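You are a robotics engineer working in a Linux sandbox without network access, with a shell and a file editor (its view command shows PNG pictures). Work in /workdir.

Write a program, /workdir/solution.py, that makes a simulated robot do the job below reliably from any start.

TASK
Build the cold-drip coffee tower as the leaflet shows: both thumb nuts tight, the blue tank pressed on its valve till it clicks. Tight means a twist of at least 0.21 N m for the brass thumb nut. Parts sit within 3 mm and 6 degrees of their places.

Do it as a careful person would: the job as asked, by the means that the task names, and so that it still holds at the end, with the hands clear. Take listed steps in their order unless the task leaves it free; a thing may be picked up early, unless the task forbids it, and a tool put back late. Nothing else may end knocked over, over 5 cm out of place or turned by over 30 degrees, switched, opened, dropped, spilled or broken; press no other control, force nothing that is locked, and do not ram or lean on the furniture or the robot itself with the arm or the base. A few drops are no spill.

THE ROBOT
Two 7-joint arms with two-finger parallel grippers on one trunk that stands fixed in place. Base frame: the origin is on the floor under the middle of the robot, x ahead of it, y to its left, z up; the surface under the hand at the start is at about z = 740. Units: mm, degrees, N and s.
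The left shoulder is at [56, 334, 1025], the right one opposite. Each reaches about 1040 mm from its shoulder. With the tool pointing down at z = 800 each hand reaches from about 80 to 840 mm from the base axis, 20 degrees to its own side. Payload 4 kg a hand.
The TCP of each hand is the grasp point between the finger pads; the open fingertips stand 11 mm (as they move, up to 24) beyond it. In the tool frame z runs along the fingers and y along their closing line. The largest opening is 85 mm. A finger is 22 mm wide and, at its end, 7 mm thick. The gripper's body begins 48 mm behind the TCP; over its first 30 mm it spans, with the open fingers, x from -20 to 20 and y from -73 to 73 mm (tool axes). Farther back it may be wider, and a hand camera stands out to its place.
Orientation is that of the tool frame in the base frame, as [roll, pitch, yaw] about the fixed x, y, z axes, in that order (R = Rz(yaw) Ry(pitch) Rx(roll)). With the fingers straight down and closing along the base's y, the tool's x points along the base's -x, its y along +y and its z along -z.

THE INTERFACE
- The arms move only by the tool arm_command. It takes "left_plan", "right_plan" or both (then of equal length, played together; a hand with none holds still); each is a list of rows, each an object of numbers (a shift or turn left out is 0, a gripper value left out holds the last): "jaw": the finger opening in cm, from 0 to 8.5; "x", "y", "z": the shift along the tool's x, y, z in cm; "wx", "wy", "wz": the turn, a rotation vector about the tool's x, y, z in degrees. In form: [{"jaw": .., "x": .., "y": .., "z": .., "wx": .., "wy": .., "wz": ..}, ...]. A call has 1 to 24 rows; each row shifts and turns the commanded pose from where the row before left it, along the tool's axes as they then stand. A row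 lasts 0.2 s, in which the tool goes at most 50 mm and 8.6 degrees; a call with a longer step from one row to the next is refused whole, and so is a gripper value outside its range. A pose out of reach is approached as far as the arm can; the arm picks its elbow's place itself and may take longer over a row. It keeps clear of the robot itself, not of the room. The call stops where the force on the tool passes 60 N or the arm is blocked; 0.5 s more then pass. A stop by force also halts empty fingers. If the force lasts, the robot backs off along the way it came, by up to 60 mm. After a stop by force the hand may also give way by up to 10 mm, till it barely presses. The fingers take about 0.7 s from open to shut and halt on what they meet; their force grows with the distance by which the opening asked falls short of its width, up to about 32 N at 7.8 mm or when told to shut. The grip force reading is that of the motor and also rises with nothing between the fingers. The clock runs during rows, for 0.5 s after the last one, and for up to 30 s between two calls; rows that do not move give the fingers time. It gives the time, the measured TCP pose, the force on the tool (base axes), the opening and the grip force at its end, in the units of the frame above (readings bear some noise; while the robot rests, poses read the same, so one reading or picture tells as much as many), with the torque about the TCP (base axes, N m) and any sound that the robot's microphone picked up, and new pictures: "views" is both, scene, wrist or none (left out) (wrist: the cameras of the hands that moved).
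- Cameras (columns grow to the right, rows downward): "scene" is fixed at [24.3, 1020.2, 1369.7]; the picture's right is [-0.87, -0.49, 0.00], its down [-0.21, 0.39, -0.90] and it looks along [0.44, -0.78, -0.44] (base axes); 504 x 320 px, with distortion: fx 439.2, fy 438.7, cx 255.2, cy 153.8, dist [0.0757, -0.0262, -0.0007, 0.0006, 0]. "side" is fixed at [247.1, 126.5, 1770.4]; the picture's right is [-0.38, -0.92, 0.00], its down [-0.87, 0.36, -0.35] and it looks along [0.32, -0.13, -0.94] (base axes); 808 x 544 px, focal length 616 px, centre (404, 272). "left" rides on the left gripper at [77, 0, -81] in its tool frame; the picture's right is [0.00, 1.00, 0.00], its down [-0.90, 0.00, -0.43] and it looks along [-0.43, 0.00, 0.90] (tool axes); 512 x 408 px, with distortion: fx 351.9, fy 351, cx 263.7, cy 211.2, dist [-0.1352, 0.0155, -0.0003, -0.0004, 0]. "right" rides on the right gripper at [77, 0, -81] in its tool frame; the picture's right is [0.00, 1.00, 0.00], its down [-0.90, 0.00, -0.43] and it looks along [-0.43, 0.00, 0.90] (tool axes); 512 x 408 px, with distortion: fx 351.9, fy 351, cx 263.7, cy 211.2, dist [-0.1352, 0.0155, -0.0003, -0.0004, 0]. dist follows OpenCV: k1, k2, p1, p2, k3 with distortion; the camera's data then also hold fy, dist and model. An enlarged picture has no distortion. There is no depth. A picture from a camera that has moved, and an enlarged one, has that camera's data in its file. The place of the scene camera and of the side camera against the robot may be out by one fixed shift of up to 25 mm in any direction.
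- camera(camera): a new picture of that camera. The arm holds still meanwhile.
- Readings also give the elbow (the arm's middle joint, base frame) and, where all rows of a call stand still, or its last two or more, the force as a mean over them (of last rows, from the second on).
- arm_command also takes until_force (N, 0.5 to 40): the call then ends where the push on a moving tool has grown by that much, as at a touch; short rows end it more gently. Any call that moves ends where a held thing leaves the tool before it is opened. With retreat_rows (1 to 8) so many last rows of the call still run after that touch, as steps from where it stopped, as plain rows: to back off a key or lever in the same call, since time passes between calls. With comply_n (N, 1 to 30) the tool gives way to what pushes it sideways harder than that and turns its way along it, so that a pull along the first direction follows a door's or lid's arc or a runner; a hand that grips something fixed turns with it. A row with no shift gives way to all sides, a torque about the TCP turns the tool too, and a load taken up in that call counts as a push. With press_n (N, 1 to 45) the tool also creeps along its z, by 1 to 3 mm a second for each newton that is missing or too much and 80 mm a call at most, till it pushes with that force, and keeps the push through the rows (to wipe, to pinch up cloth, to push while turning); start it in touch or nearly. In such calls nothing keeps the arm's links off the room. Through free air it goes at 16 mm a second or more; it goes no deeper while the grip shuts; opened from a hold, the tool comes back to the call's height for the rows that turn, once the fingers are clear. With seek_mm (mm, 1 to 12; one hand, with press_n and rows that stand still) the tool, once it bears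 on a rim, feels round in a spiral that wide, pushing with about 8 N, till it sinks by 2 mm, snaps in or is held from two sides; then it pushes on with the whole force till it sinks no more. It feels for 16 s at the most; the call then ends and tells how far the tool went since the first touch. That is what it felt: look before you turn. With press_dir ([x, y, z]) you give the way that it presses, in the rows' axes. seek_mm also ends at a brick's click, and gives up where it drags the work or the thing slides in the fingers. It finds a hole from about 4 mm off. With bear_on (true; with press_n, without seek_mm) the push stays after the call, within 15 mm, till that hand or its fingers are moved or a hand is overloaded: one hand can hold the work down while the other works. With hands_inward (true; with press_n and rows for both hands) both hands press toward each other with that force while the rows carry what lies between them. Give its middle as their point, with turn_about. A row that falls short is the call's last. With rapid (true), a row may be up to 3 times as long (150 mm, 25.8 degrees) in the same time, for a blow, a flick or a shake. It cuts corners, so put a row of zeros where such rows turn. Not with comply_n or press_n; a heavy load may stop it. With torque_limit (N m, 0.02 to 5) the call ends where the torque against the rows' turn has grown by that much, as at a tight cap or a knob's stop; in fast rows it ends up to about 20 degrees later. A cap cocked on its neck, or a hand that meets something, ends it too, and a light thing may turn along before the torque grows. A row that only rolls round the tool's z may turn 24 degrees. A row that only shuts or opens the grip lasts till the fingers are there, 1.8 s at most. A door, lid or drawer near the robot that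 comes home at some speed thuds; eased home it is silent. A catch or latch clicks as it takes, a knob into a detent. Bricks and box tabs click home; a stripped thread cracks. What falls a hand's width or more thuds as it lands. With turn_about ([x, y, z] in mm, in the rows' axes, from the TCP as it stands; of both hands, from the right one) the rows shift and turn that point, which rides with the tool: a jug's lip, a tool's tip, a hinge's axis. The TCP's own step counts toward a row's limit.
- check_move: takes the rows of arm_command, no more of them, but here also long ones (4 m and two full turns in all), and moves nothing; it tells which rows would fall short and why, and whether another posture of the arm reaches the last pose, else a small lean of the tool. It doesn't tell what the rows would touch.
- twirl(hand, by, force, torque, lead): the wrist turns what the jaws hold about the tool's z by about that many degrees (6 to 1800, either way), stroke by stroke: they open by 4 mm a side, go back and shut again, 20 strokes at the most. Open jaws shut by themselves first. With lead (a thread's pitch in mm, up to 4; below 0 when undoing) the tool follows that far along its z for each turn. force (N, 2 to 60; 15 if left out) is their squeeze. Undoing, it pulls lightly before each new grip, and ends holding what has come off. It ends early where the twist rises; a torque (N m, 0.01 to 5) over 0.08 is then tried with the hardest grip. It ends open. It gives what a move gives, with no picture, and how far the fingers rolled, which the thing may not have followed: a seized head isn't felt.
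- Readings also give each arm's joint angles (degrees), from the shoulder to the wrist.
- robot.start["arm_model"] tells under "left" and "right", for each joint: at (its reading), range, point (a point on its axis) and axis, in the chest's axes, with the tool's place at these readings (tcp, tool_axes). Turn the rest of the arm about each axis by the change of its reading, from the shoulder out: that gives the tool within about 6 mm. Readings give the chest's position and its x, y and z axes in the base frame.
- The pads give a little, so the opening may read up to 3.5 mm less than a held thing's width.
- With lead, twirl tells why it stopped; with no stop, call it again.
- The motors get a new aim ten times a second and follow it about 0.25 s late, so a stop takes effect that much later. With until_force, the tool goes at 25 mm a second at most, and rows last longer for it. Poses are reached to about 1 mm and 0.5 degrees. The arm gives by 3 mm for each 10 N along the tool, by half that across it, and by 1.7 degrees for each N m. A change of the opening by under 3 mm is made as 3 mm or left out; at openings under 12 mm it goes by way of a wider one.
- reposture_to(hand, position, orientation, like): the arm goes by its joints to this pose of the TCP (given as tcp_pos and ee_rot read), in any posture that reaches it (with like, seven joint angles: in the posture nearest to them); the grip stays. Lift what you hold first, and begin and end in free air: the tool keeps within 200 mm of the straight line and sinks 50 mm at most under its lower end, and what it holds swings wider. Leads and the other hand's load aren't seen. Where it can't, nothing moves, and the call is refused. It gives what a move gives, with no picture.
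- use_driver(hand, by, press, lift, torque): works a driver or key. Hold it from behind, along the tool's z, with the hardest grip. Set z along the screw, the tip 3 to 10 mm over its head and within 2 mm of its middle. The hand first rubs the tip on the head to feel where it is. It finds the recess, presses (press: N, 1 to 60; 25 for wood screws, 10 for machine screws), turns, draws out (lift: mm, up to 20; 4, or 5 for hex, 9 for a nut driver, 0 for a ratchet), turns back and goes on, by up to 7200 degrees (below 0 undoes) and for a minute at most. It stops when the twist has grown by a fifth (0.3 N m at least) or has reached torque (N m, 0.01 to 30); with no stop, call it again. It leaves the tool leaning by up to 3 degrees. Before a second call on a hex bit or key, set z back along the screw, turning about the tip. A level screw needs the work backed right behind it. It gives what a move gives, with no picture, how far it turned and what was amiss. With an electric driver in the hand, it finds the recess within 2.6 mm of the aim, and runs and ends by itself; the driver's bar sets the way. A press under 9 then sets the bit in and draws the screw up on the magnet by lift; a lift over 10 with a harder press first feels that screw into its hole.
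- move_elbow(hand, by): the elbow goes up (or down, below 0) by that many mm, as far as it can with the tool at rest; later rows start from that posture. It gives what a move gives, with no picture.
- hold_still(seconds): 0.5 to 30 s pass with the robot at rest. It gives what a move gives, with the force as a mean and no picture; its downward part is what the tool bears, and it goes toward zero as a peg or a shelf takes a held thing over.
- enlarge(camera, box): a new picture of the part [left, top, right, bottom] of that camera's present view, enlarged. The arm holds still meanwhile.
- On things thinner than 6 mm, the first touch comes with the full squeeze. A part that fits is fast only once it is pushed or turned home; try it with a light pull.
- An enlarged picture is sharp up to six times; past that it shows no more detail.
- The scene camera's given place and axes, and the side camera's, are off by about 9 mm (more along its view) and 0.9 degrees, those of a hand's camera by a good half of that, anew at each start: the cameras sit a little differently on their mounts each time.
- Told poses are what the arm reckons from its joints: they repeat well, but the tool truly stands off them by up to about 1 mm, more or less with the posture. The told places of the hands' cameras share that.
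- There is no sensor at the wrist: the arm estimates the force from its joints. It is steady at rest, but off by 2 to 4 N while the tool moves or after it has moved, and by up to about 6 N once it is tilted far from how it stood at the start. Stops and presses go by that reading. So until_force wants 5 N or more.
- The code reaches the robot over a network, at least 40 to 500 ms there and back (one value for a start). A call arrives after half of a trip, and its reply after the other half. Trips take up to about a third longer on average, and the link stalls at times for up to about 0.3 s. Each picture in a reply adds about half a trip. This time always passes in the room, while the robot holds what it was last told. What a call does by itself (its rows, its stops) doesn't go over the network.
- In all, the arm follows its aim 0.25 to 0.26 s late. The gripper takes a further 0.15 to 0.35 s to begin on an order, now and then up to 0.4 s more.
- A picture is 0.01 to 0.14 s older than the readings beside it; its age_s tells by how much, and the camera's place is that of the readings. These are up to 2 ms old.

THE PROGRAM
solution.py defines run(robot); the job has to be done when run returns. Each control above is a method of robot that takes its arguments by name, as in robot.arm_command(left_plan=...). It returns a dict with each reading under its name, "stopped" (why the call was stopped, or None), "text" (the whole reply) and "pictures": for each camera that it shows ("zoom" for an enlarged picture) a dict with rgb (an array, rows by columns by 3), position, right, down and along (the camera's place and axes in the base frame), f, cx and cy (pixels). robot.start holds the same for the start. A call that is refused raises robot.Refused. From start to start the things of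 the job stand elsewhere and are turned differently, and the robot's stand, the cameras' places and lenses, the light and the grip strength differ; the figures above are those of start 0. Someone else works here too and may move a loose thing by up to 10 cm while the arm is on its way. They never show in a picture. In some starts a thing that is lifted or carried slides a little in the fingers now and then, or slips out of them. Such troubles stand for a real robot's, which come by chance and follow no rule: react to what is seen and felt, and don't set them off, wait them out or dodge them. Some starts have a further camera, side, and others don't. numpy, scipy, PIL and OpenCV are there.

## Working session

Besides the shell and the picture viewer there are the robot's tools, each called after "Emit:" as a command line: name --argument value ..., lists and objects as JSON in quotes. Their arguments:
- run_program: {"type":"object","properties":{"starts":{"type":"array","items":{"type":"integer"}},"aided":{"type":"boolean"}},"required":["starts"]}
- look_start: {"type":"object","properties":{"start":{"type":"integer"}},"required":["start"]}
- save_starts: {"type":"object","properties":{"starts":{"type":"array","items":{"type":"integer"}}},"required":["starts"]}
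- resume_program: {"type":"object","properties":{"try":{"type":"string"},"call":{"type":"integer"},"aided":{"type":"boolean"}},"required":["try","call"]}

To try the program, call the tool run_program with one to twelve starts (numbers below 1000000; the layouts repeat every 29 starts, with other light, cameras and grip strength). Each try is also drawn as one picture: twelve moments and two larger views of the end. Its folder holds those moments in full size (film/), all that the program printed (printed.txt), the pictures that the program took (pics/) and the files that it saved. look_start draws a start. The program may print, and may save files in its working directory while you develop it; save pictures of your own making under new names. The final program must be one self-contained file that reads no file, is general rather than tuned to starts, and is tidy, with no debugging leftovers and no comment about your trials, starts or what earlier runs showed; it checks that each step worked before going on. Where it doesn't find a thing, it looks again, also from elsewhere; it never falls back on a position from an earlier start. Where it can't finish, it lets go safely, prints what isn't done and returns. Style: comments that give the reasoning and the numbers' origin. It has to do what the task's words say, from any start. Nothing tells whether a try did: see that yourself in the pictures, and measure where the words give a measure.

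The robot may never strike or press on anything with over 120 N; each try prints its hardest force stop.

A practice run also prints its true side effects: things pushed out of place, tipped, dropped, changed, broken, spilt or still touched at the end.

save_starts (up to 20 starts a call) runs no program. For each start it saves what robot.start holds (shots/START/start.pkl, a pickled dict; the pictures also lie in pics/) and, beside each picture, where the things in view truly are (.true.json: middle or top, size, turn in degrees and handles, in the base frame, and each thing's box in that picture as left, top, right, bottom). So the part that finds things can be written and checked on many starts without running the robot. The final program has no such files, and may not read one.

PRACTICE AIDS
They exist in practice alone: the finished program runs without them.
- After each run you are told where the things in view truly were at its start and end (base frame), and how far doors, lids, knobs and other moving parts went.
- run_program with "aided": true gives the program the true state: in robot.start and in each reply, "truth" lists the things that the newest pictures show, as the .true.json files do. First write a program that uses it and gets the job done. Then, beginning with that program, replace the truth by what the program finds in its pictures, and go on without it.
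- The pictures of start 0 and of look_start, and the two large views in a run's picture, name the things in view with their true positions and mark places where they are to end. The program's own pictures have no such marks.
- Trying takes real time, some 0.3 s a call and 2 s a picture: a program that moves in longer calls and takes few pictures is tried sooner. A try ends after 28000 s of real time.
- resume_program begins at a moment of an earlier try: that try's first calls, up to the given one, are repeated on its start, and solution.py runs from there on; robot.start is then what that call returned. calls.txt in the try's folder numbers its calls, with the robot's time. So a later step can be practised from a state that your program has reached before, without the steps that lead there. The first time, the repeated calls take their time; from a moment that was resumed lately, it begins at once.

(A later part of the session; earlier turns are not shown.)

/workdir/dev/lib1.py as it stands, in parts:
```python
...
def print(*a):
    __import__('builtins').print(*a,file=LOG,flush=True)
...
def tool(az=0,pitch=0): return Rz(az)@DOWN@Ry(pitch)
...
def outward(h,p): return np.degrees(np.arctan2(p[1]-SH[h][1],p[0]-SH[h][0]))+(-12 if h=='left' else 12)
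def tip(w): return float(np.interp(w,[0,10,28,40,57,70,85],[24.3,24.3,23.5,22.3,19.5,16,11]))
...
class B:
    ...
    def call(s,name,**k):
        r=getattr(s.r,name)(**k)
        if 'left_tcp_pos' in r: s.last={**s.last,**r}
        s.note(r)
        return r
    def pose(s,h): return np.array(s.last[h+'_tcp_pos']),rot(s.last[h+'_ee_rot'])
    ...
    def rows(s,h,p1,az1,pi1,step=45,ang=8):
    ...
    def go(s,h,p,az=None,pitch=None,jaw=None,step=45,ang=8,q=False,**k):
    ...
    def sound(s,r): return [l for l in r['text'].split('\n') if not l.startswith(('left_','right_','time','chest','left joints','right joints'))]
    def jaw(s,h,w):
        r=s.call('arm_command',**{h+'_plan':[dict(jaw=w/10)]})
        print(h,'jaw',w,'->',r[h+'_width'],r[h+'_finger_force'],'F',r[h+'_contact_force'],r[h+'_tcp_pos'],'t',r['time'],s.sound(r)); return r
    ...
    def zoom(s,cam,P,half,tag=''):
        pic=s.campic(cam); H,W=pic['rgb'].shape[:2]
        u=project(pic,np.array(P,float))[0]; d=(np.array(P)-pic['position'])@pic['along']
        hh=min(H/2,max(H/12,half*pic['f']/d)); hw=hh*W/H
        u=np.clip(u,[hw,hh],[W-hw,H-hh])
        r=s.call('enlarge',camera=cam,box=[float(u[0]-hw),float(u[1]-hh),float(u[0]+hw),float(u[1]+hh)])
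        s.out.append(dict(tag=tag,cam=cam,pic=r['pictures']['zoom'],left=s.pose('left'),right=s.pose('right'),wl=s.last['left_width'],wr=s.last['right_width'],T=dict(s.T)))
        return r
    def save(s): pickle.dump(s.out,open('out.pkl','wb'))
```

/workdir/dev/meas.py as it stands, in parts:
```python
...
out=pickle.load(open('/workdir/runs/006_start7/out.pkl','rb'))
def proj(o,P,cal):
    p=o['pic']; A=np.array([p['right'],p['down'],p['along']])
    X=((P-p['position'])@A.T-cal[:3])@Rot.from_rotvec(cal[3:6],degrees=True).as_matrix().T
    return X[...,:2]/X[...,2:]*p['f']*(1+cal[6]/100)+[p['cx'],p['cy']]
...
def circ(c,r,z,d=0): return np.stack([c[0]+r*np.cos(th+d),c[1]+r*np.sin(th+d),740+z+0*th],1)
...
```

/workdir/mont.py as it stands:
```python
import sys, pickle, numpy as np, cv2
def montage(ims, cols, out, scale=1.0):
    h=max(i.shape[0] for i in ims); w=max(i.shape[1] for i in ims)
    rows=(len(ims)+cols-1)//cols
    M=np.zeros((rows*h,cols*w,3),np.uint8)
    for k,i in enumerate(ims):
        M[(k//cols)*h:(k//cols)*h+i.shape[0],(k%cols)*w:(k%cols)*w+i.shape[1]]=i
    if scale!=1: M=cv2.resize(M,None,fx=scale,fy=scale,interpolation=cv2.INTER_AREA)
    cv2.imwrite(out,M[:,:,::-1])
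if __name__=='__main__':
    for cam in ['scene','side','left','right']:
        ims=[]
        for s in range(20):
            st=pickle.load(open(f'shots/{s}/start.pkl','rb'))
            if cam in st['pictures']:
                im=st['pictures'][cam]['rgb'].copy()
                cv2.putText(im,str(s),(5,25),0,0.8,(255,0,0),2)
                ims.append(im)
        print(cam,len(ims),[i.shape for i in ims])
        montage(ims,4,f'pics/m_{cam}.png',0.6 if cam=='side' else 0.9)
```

View /workdir/pics/a.png

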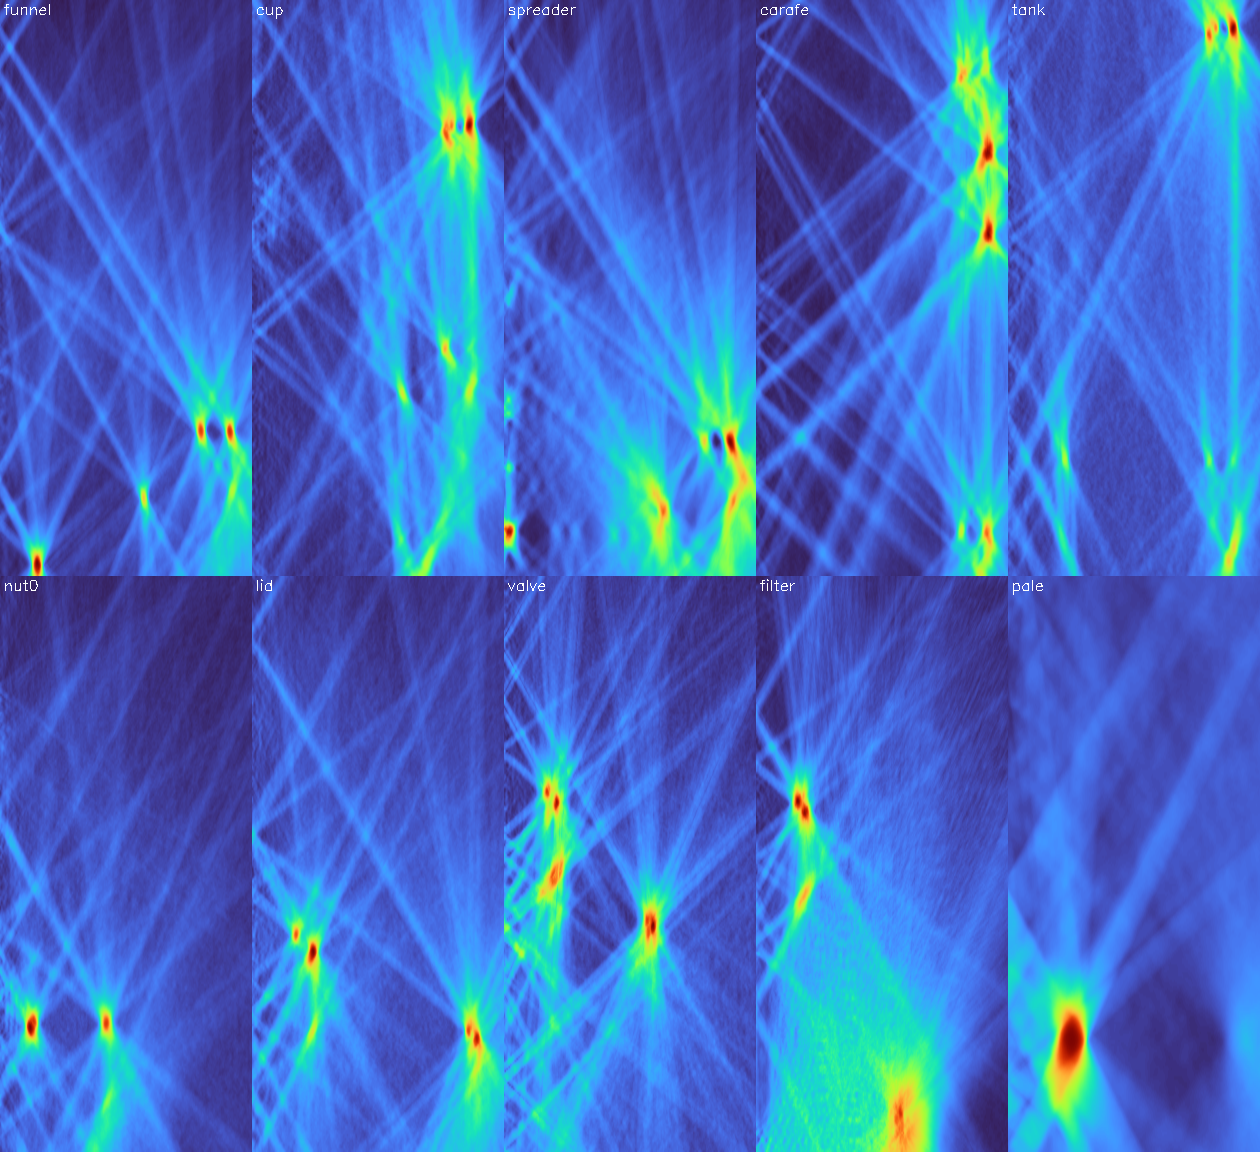

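```bash
cd /workdir && cat > dev/meas2.py <<'EOF'
from meas import *
from scipy.ndimage import maximum_filter
from scipy.optimize import minimize
x,names=pickle.load(open('/workdir/dev/cal7.pkl','rb'))
cal=np.r_[x[6:12],0]
def score(os_,P,Tn,sig=0):
    S=0;n=0
    for o in os_:
        if 'gx' not in o: o['gx']=cv2.Sobel(o['L'],-1,1,0)/4; o['gy']=cv2.Sobel(o['L'],-1,0,1)/4
        q=proj(o,P,cal).astype(np.float32); t=proj(o,P+Tn*0.1,cal)-q; t/=np.linalg.norm(t,axis=-1,keepdims=True)
        a=cv2.remap(o['gx'],q[...,0],q[...,1],1); b=cv2.remap(o['gy'],q[...,0],q[...,1],1)
        g=np.linalg.norm(a*t[...,1:]-b*t[...,:1],axis=2)-np.linalg.norm(a*t[...,:1]+b*t[...,1:],axis=2)*1.5
        g=np.maximum(g,0); S=S+(g/(g+0.06)).mean(1)
    return S/len(os_)
Tn=np.stack([-np.sin(th),np.cos(th),0*th],-1)
def findc(os_,c,r,z,w=3):
    d=np.stack(np.meshgrid(np.arange(-w,w,.125),np.arange(-w,w,.125)),-1).reshape(-1,2)
    P=circ(c,r,z)[None]+np.c_[d,0*d[:,0]][:,None]
    S=score(os_,P,Tn); return c+d[S.argmax()],S.max()
def rz(os_,c,rs,zs,k=6):
    Acc=np.array([score(os_,np.stack([c[0]+rs[:,None]*np.cos(th),c[1]+rs[:,None]*np.sin(th),740+z+0*rs[:,None]*th],-1),Tn) for z in zs])
    pk=np.argwhere((Acc==maximum_filter(Acc,(7,5)))&(Acc>0.4*Acc.max())); pk=sorted(pk,key=lambda p:-Acc[tuple(p)])[:k]
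    return ' '.join(f'({rs[p[1]]:.2f},{zs[p[0]]:.1f}):{Acc[tuple(p)]:.2f}' for p in pk)
T=out[-1]['T']
for n,rm,re in (('pale',8.3,5),('dark',22.5,9)):
    os_=[o for k,o in enumerate(out) if o['tag']==n and k!=78]
    c=np.array(T[n]['centre'][:2]);a=np.radians(T[n]['yaw']);u=np.array([np.cos(a),np.sin(a)])
    cs=[]
    for s,r in ((-65,re),(0,rm),(65,re)):
        q,sc=findc(os_,c+s*u,r,12,4); cs.append(q); print(n,q,sc,rz(os_,q,np.arange(2,30,.125),np.arange(11,13.1,.5),3))
    print(np.linalg.norm(cs[0]-cs[2]))
os_=[o for o in out if o['tag']=='base' and o['cam']=='right']
c=np.array(T['base']['centre'][:2]);a=np.radians(T['base']['yaw']);u=np.array([np.cos(a),np.sin(a)]);v=np.array([-u[1],u[0]])
print('ring',rz(os_,c,np.arange(24,40,.125),np.arange(10,35,.25)))
q,sc=findc(os_,c,33,24); print(q,sc,rz(os_,q,np.arange(24,40,.125),np.arange(10,35,.25)))
po=[o for o in out if o['tag']=='post' and o['cam']=='right']
for s in (-65,65):
    pp=[o for o in po if np.abs(proj(o,np.r_[c+s*u,945],cal)-[256,205]).max()<150]
    p,sc=findc(pp,c+s*u,3,218,4); print('post',len(pp),p,sc,rz(pp,p,np.arange(1,12,.125),np.arange(180,222,.25)))
    print('   ',rz(os_,p,np.arange(5,15,.125),np.arange(10,140,.5)))
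# plate outline
ss=np.linspace(-0.9,0.9,60)
for ax,bx,L,rng in ((u,v,100,np.arange(50,60,.125)),(v,u,55,np.arange(95,105,.125))):
    zs=np.arange(-1,25,.25); Acc=0
    for sg in (1,-1):
        Acc=Acc+np.array([score(os_,np.concatenate([q+ss[None,:,None]*L*ax+sg*rng[:,None,None]*bx,740+z+np.zeros((len(rng),60,1))],-1),np.r_[ax,0]) for z in zs])
    pk=np.argwhere((Acc==maximum_filter(Acc,(7,5)))); pk=sorted(pk,key=lambda p:-Acc[tuple(p)])[:4]
    print([(rng[p[1]],zs[p[0]],round(Acc[tuple(p)],2)) for p in pk])
EOF
cd dev && time python3 meas2.py
```

```text
pale [ 491.70349268 -403.51549986] 0.894998060598093 (4.62,12.0):0.92
pale [ 500.    -334.875] 0.9564174249606784 (8.38,12.0):0.96
pale [ 508.29650732 -266.60950014] 0.7352938402268254 (4.38,12.5):0.81
137.90787103153184
dark [ 673.22346272 -120.01358692] 0.9400291574091124 (8.50,12.0):0.95
dark [711.625 -61.375] 0.8187714373894033 (22.50,12.0):0.82 (19.25,13.0):0.38 (16.25,11.0):0.37
dark [749.65153728  -3.61141308] 0.8106843731079909 (8.25,13.0):0.93
139.2505535096534
ring (29.62,26.8):0.81 (33.38,29.2):0.79 (29.88,28.5):0.79 (31.62,24.8):0.74 (30.88,25.8):0.74 (32.62,21.0):0.73
[ 470.875 -130.75 ] 0.7372884934858719 (29.88,28.0):0.79 (29.88,26.5):0.78 (33.50,29.2):0.76 (32.88,24.0):0.74 (31.75,31.8):0.73 (31.88,29.5):0.73
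post 6 [ 403.08908024 -134.40183716] 0.19266409972194884 (1.00,200.8):0.32 (1.12,202.0):0.31 (1.00,196.8):0.31 (1.25,204.5):0.31 (5.25,194.2):0.31 (1.25,213.5):0.31
    (12.50,21.0):0.37 (11.75,20.5):0.37 (11.88,28.0):0.30 (8.88,22.0):0.28 (7.88,20.5):0.26 (9.25,112.0):0.26
post 6 [ 540.78591976 -126.84816284] 0.2956060496743063 (7.25,195.5):0.39 (7.00,197.0):0.35 (2.00,195.8):0.35 (3.12,217.5):0.34 (2.62,195.5):0.33 (1.00,194.8):0.33
    (10.88,22.0):0.52 (10.88,112.5):0.36 (10.88,56.5):0.24 (9.25,114.0):0.24 (10.50,61.0):0.24 (7.75,19.0):0.24
[(np.float64(56.875), np.float64(14.25), np.float64(1.1)), (np.float64(54.625), np.float64(21.75), np.float64(1.06)), (np.float64(55.25), np.float64(17.5), np.float64(0.98)), (np.float64(56.0), np.float64(3.75), np.float64(0.94))]
[(np.float64(100.125), np.float64(21.25), np.float64(1.19)), (np.float64(99.375), np.float64(23.0), np.float64(1.17)), (np.float64(101.625), np.float64(15.25), np.float64(0.8)), (np.float64(103.875), np.float64(17.75), np.float64(0.64))]
real	0m15.453s
user	0m14.476s
sys	0m0.893s
```

```bash
cd /workdir/dev && sed -i 's/(-65,re),(0,rm),(65,re)/(-70,re),(0,rm),(70,re)/; s/for s in (-65,65)/for s in (-70,70)/; s/findc(os_,c,33,24)/findc(os_,c,29.6,26.8)/; s/findc(pp,c+s\*u,3,218,4)/findc(pp,c+s*u,3.1,217.7,3)/' meas2.py && python3 meas2.py && cd .. && python3 - <<'EOF'
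import pickle,sys
from mont import montage
import cv2
out=pickle.load(open('runs/006_start7/out.pkl','rb'))
ims=[out[k]['pic']['rgb'] for k in (53,54,47,59)]
o2=pickle.load(open('runs/005_start11/out.pkl','rb'))
o3=pickle.load(open('runs/005_start3/out.pkl','rb'))
for o in (o2[7],o2[11],o3[7],o3[11],o3[15]):
    ims.append(cv2.resize(o['pic']['rgb'][:,50:450],None,fx=1.28,fy=1.28,interpolation=cv2.INTER_CUBIC))
montage(ims,3,'pics/a.png')
EOF
```

```text
pale [ 491.71914596 -404.60323061] 0.9555094866052026 (4.50,12.0):0.96
pale [ 500.    -334.875] 0.9564174249606784 (8.38,12.0):0.96
pale [ 508.40585404 -265.02176939] 0.9572064041950608 (4.50,12.0):0.96
140.57535539873157
dark [ 673.12526755 -119.95693976] 0.9400355847747258 (8.50,12.0):0.95
dark [711.625 -61.375] 0.8187714373894033 (22.50,12.0):0.82 (19.25,13.0):0.38 (16.25,11.0):0.37
dark [749.99973245  -2.16806024] 0.9413520071340209 (8.50,12.0):0.95
140.65526471043265
ring (29.62,26.8):0.81 (33.38,29.2):0.79 (29.88,28.5):0.79 (31.62,24.8):0.74 (30.88,25.8):0.74 (32.62,21.0):0.73
[ 471.375 -129.625] 0.833407434340033 (33.25,29.2):0.87 (29.25,27.2):0.84 (30.25,29.5):0.80 (28.75,23.2):0.77 (33.62,23.2):0.77 (32.25,20.2):0.75
post 6 [ 400.97093257 -133.53851694] 0.3379693506719821 (7.12,195.8):0.39 (2.25,218.8):0.35 (3.38,214.0):0.34 (7.88,194.8):0.34 (7.50,194.5):0.34 (3.62,216.5):0.33
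    (11.12,22.5):0.52 (11.00,112.5):0.43 (7.38,15.0):0.26 (7.88,109.5):0.26 (8.25,110.0):0.26 (10.88,83.0):0.26
post 6 [ 541.02906743 -127.21148306] 0.3519655787094873 (6.88,195.0):0.40 (3.12,217.5):0.38 (2.62,195.5):0.37 (7.00,196.8):0.35 (6.38,197.0):0.35 (2.75,197.0):0.35
    (11.12,22.5):0.49 (11.75,24.0):0.49 (11.00,112.5):0.37 (8.38,16.0):0.24 (8.00,19.0):0.24 (11.00,59.5):0.24
[(np.float64(53.875), np.float64(22.25), np.float64(1.34)), (np.float64(58.125), np.float64(14.75), np.float64(0.99)), (np.float64(55.125), np.float64(11.75), np.float64(0.98)), (np.float64(56.25), np.float64(24.5), np.float64(0.87))]
[(np.float64(100.0), np.float64(21.25), np.float64(1.2)), (np.float64(104.75), np.float64(16.5), np.float64(0.66)), (np.float64(104.75), np.float64(10.75), np.float64(0.62)), (np.float64(103.875), np.float64(8.75), np.float64(0.56))]
```

View /workdir/pics/a.png

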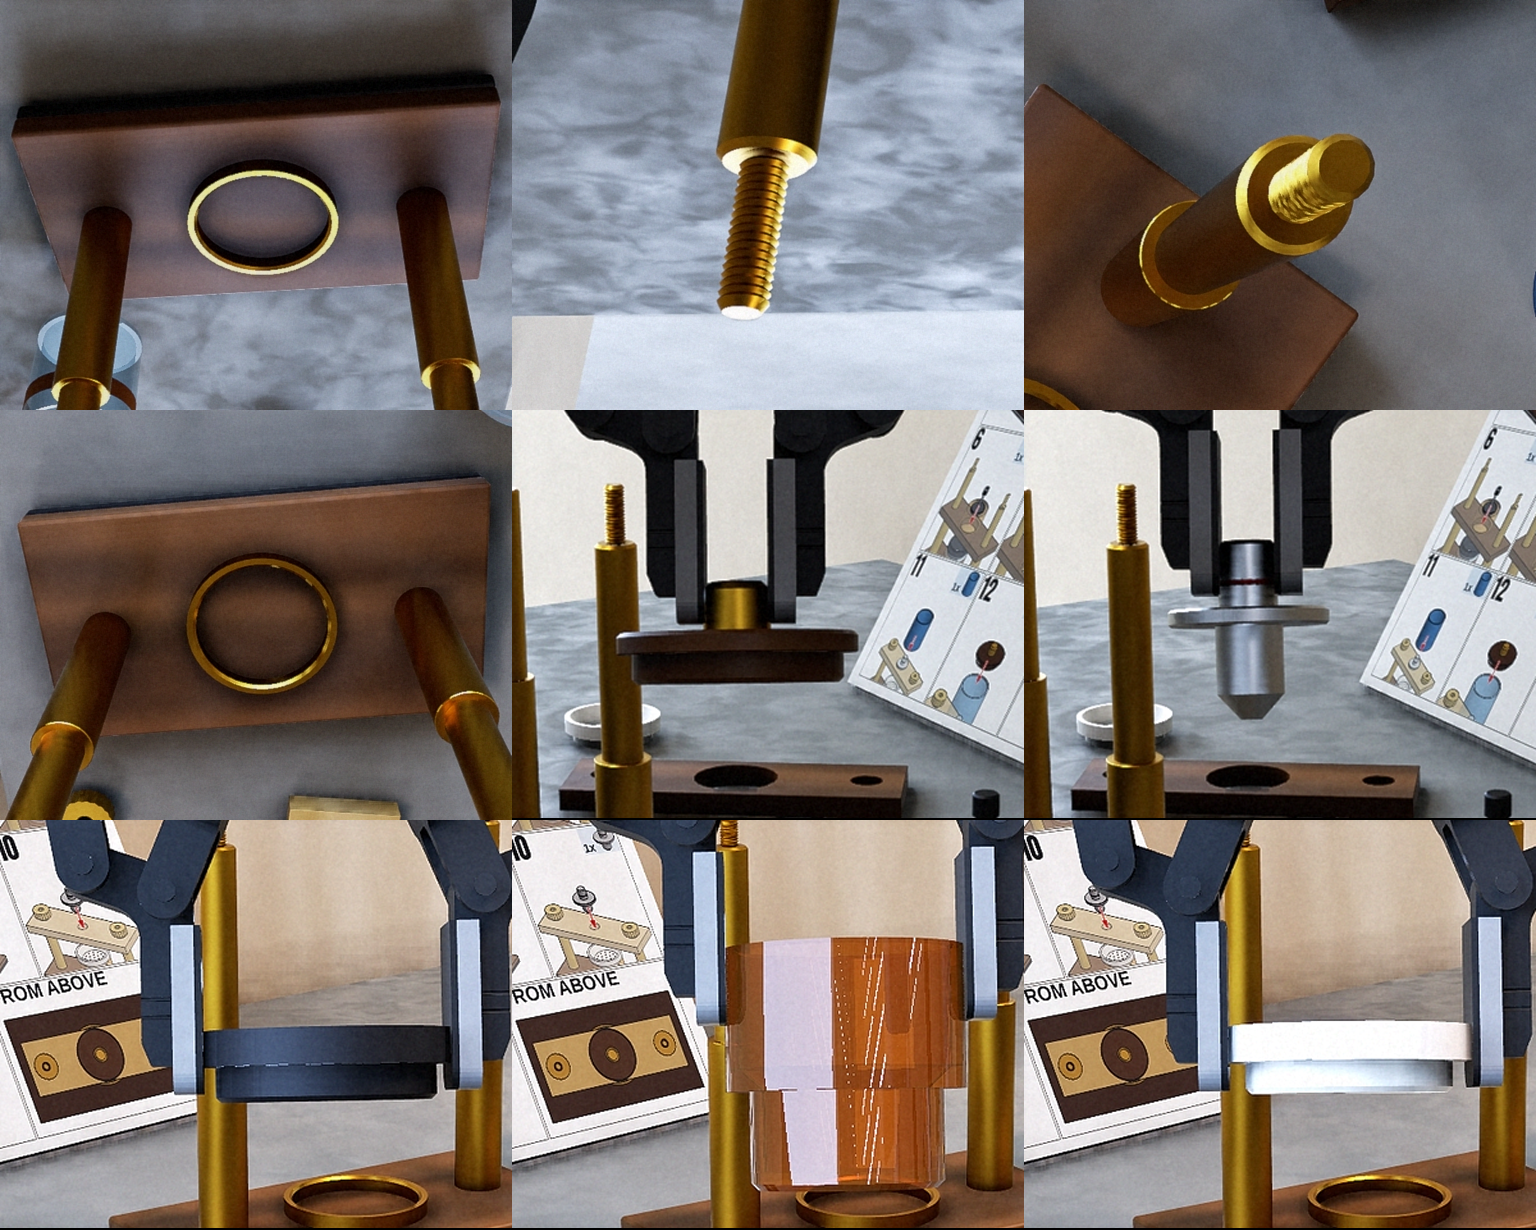

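```bash
cd /workdir && cat >> dev/lib1.py <<'EOF'
def settle(b,h,p,az,pitch,tol=0.3,n=6):
    p=np.array(p,float); R=tool(az,pitch); aim=p.copy()
    for k in range(n):
        p1,R1=b.pose(h); e=p1-p; a=Rot.from_matrix(R1@R.T).as_rotvec(degrees=True)
        print('   settle',k,e.round(1),a.round(2))
        if np.linalg.norm(e[:2])<tol and abs(e[2])<0.6: break
        if k>0: aim-=0.6*e
        o=np.radians(outward(h,p)+135); d=np.array([4*np.cos(o),4*np.sin(o),4])
        r1,_=b.rows(h,aim+d,az+1,pitch); keep=b.cmd[h]; b.cmd[h]=(aim+d,_)
        r2,R2=b.rows(h,aim,az,pitch); b.cmd[h]=(aim,R2)
        b.call('arm_command',**{h+'_plan':r1+[{}]+r2})
    b.cmd[h]=(p,R)
def show(b,*names):
    b.call('camera',camera='side')
    for n in names: print('   T',n,b.T[n]['centre'],b.T[n]['yaw'],b.T[n]['tilt'],b.T[n]['foot_top_z'])
EOF
cat > dev/e5.py <<'EOF'
def run(robot):
    b=B(robot); h='right'
    b.go('left',[330,420,1100],-90)
    b.go('right',[450,-330,1050],-170+300,0)
    r=b.call('reposture_to',hand='right',position=[450,-330,1050],orientation=[180,0,60],like=[0,20,-15,85,0,75,45]); print(r['text']); b.cmd[h]=b.pose(h)
    def pick(c,az,w,zt,op=16):
        b.go(h,[c[0],c[1],1000],az,0,jaw=min(85,w+op)); z=740+zt+tip(w)
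        b.go(h,[c[0],c[1],z+10]); settle(b,h,[c[0],c[1],z],az,0)
        b.jaw(h,0); b.go(h,[c[0],c[1],1060]); return z
    C=np.array([471.1,-130.3]); a=2.6; u=np.array([np.cos(np.radians(a)),np.sin(np.radians(a))])
    z=pick([500,-334.9],83.2,58,2)
    b.go(h,[*C,1060],a,0); b.go(h,[*C,z+225]); settle(b,h,[*C,z+220],a,0)
    b.zoom('scene',[*C,950],60,'pale')
    b.go(h,[*C,z+193],until_force=8,step=5); b.jaw(h,70); b.go(h,[*C,1060]); show(b,'pale','base')
    for k,(c,s) in enumerate((([374.9,-245.8],-70),([386.9,-307.8],70))):
        P=C+s*u
        z=pick(c,20,28,3)
        b.go(h,[*P,1060],60,0); b.go(h,[*P,z+225]); settle(b,h,[*P,z+220],60,0)
        b.go(h,[*P,z+210],until_force=6,step=2); show(b,'nut0','nut1','base')
        b.zoom('scene',[*P,955],20,'nut on')
        for i in range(6):
            r=b.call('twirl',hand=h,by=[720,1800][k],force=15,torque=0.3,lead=1.5); print(b.sound(r),r['right_tcp_pos'],r['right_ee_rot'],r['right_contact_force'],r['right_moment'],r['right_width'],r['time'],r['stopped']); b.cmd[h]=b.pose(h)
            show(b,'nut0','nut1','base'); b.zoom('scene',[*P,955],20,'twirl')
            if 'twist' in r['text'] or 'tight' in r['text']: break
        b.go(h,[*P,1060])
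    z=pick([712.2,-340.3],0,14,30)
    b.go(h,[*C,1060],90,0); settle(b,h,[*C,z+210],90,0); b.go(h,[*C,z+183],until_force=6,step=5); b.jaw(h,28); b.go(h,[*C,1080]); show(b,'valve')
    z=pick([632,-241.4],20,57,42)
    b.go(h,[*C,1080],90,0); settle(b,h,[*C,z+230],90,0); b.zoom('scene',[*C,960],40,'tank')
    b.go(h,[*C,z+205],until_force=6,step=5); show(b,'tank')
    for i in range(10):
        p=b.cmd[h][0]; r=b.go(h,p-[0,0,2])
        if r['right_contact_force'][2]>35: break
    b.zoom('scene',[*C,960],40,'tank'); show(b,'tank')
    b.go(h,b.pose(h)[0]); b.jaw(h,72); b.go(h,[*C,1100]); show(b,'tank','valve')
    z=pick([574.4,-520.1],0,16,14)
    b.go(h,[574,-500,1100]);b.go(h,[*C,1100],90,0); settle(b,h,[*C,z+280],90,0); b.go(h,[*C,z+268],until_force=6,step=3); b.jaw(h,30); b.go(h,[*C,1110]); show(b,'lid')
    b.save()
    # is the base loose? take the pale board and pull sideways
    P=C-45*u
    b.go(h,[C[0]-120,C[1],1110],a+90+90-45,0,jaw=40); P=C-70*u
    b.go(h,[*P,1110],a+90); b.go(h,[*P,740+211+23.5]); b.jaw(h,0)
    for i in range(6): b.go(h,b.cmd[h][0]+[0,0,2])
    show(b,'base')
    b.go(h,b.cmd[h][0]-[0,0,12]); b.jaw(h,40); b.go(h,[*P,1110])
EOF
cat dev/lib1.py dev/e5.py > solution.py
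```

```text
(no output)
```

Emit:
run_program --starts '[7]' --aided true

```text
start 7: the program ran to its end; ended at 325 s after 193 calls; force stops 0; side effects: none; picture: runs/007_start7/film.png
truly, at the start (base frame, mm): tower base middle [472.0, -130.0, 849.0], turned 3.0 degrees; clear carafe middle [571.0, -12.0, 770.0], turned -58.0 degrees; black funnel middle [468.0, 106.0, 748.0], turned -19.0 degrees; dark shelf board middle [712.0, -62.0, 746.0], turned 57.0 degrees; amber grounds cup middle [617.0, 88.0, 767.0], turned -118.0 degrees; mesh filter middle [469.0, 215.0, 761.0], turned -2.0 degrees; white drip spreader middle [498.0, 307.0, 747.0], turned -144.0 degrees; pale shelf board middle [501.0, -335.0, 746.0], turned 83.0 degrees; steel drip valve middle [713.0, -341.0, 761.0], turned -86.0 degrees; wooden tank lid middle [575.0, -520.0, 752.0], turned 107.0 degrees; brass thumb nut middle [375.0, -246.0, 747.0], turned -1.0 degrees; brass thumb nut middle [387.0, -308.0, 747.0], turned -94.0 degrees; blue water tank middle [632.0, -242.0, 773.0], turned 71.0 degrees
truly, at the end (base frame, mm): tower base middle [472.0, -130.0, 849.0], turned 3.0 degrees; clear carafe middle [571.0, -12.0, 770.0], turned -58.0 degrees; black funnel middle [468.0, 106.0, 748.0], turned -19.0 degrees; dark shelf board middle [712.0, -62.0, 746.0], turned 57.0 degrees; amber grounds cup middle [617.0, 88.0, 767.0], turned -118.0 degrees; mesh filter middle [469.0, 215.0, 761.0], turned -2.0 degrees; white drip spreader middle [498.0, 307.0, 747.0], turned -144.0 degrees; pale shelf board middle [472.0, -130.0, 942.0], turned 3.0 degrees; steel drip valve middle [472.0, -129.0, 947.0], turned 5.0 degrees; wooden tank lid middle [472.0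, -129.0, 1023.0], turned -164.0 degrees; brass thumb nut middle [377.0, 146.0, 747.0], turned 117.0 degrees; brass thumb nut middle [509.0, -104.0, 962.0], turned 159.0 degrees; blue water tank middle [472.0, -129.0, 985.0], turned 141.0 degrees
```

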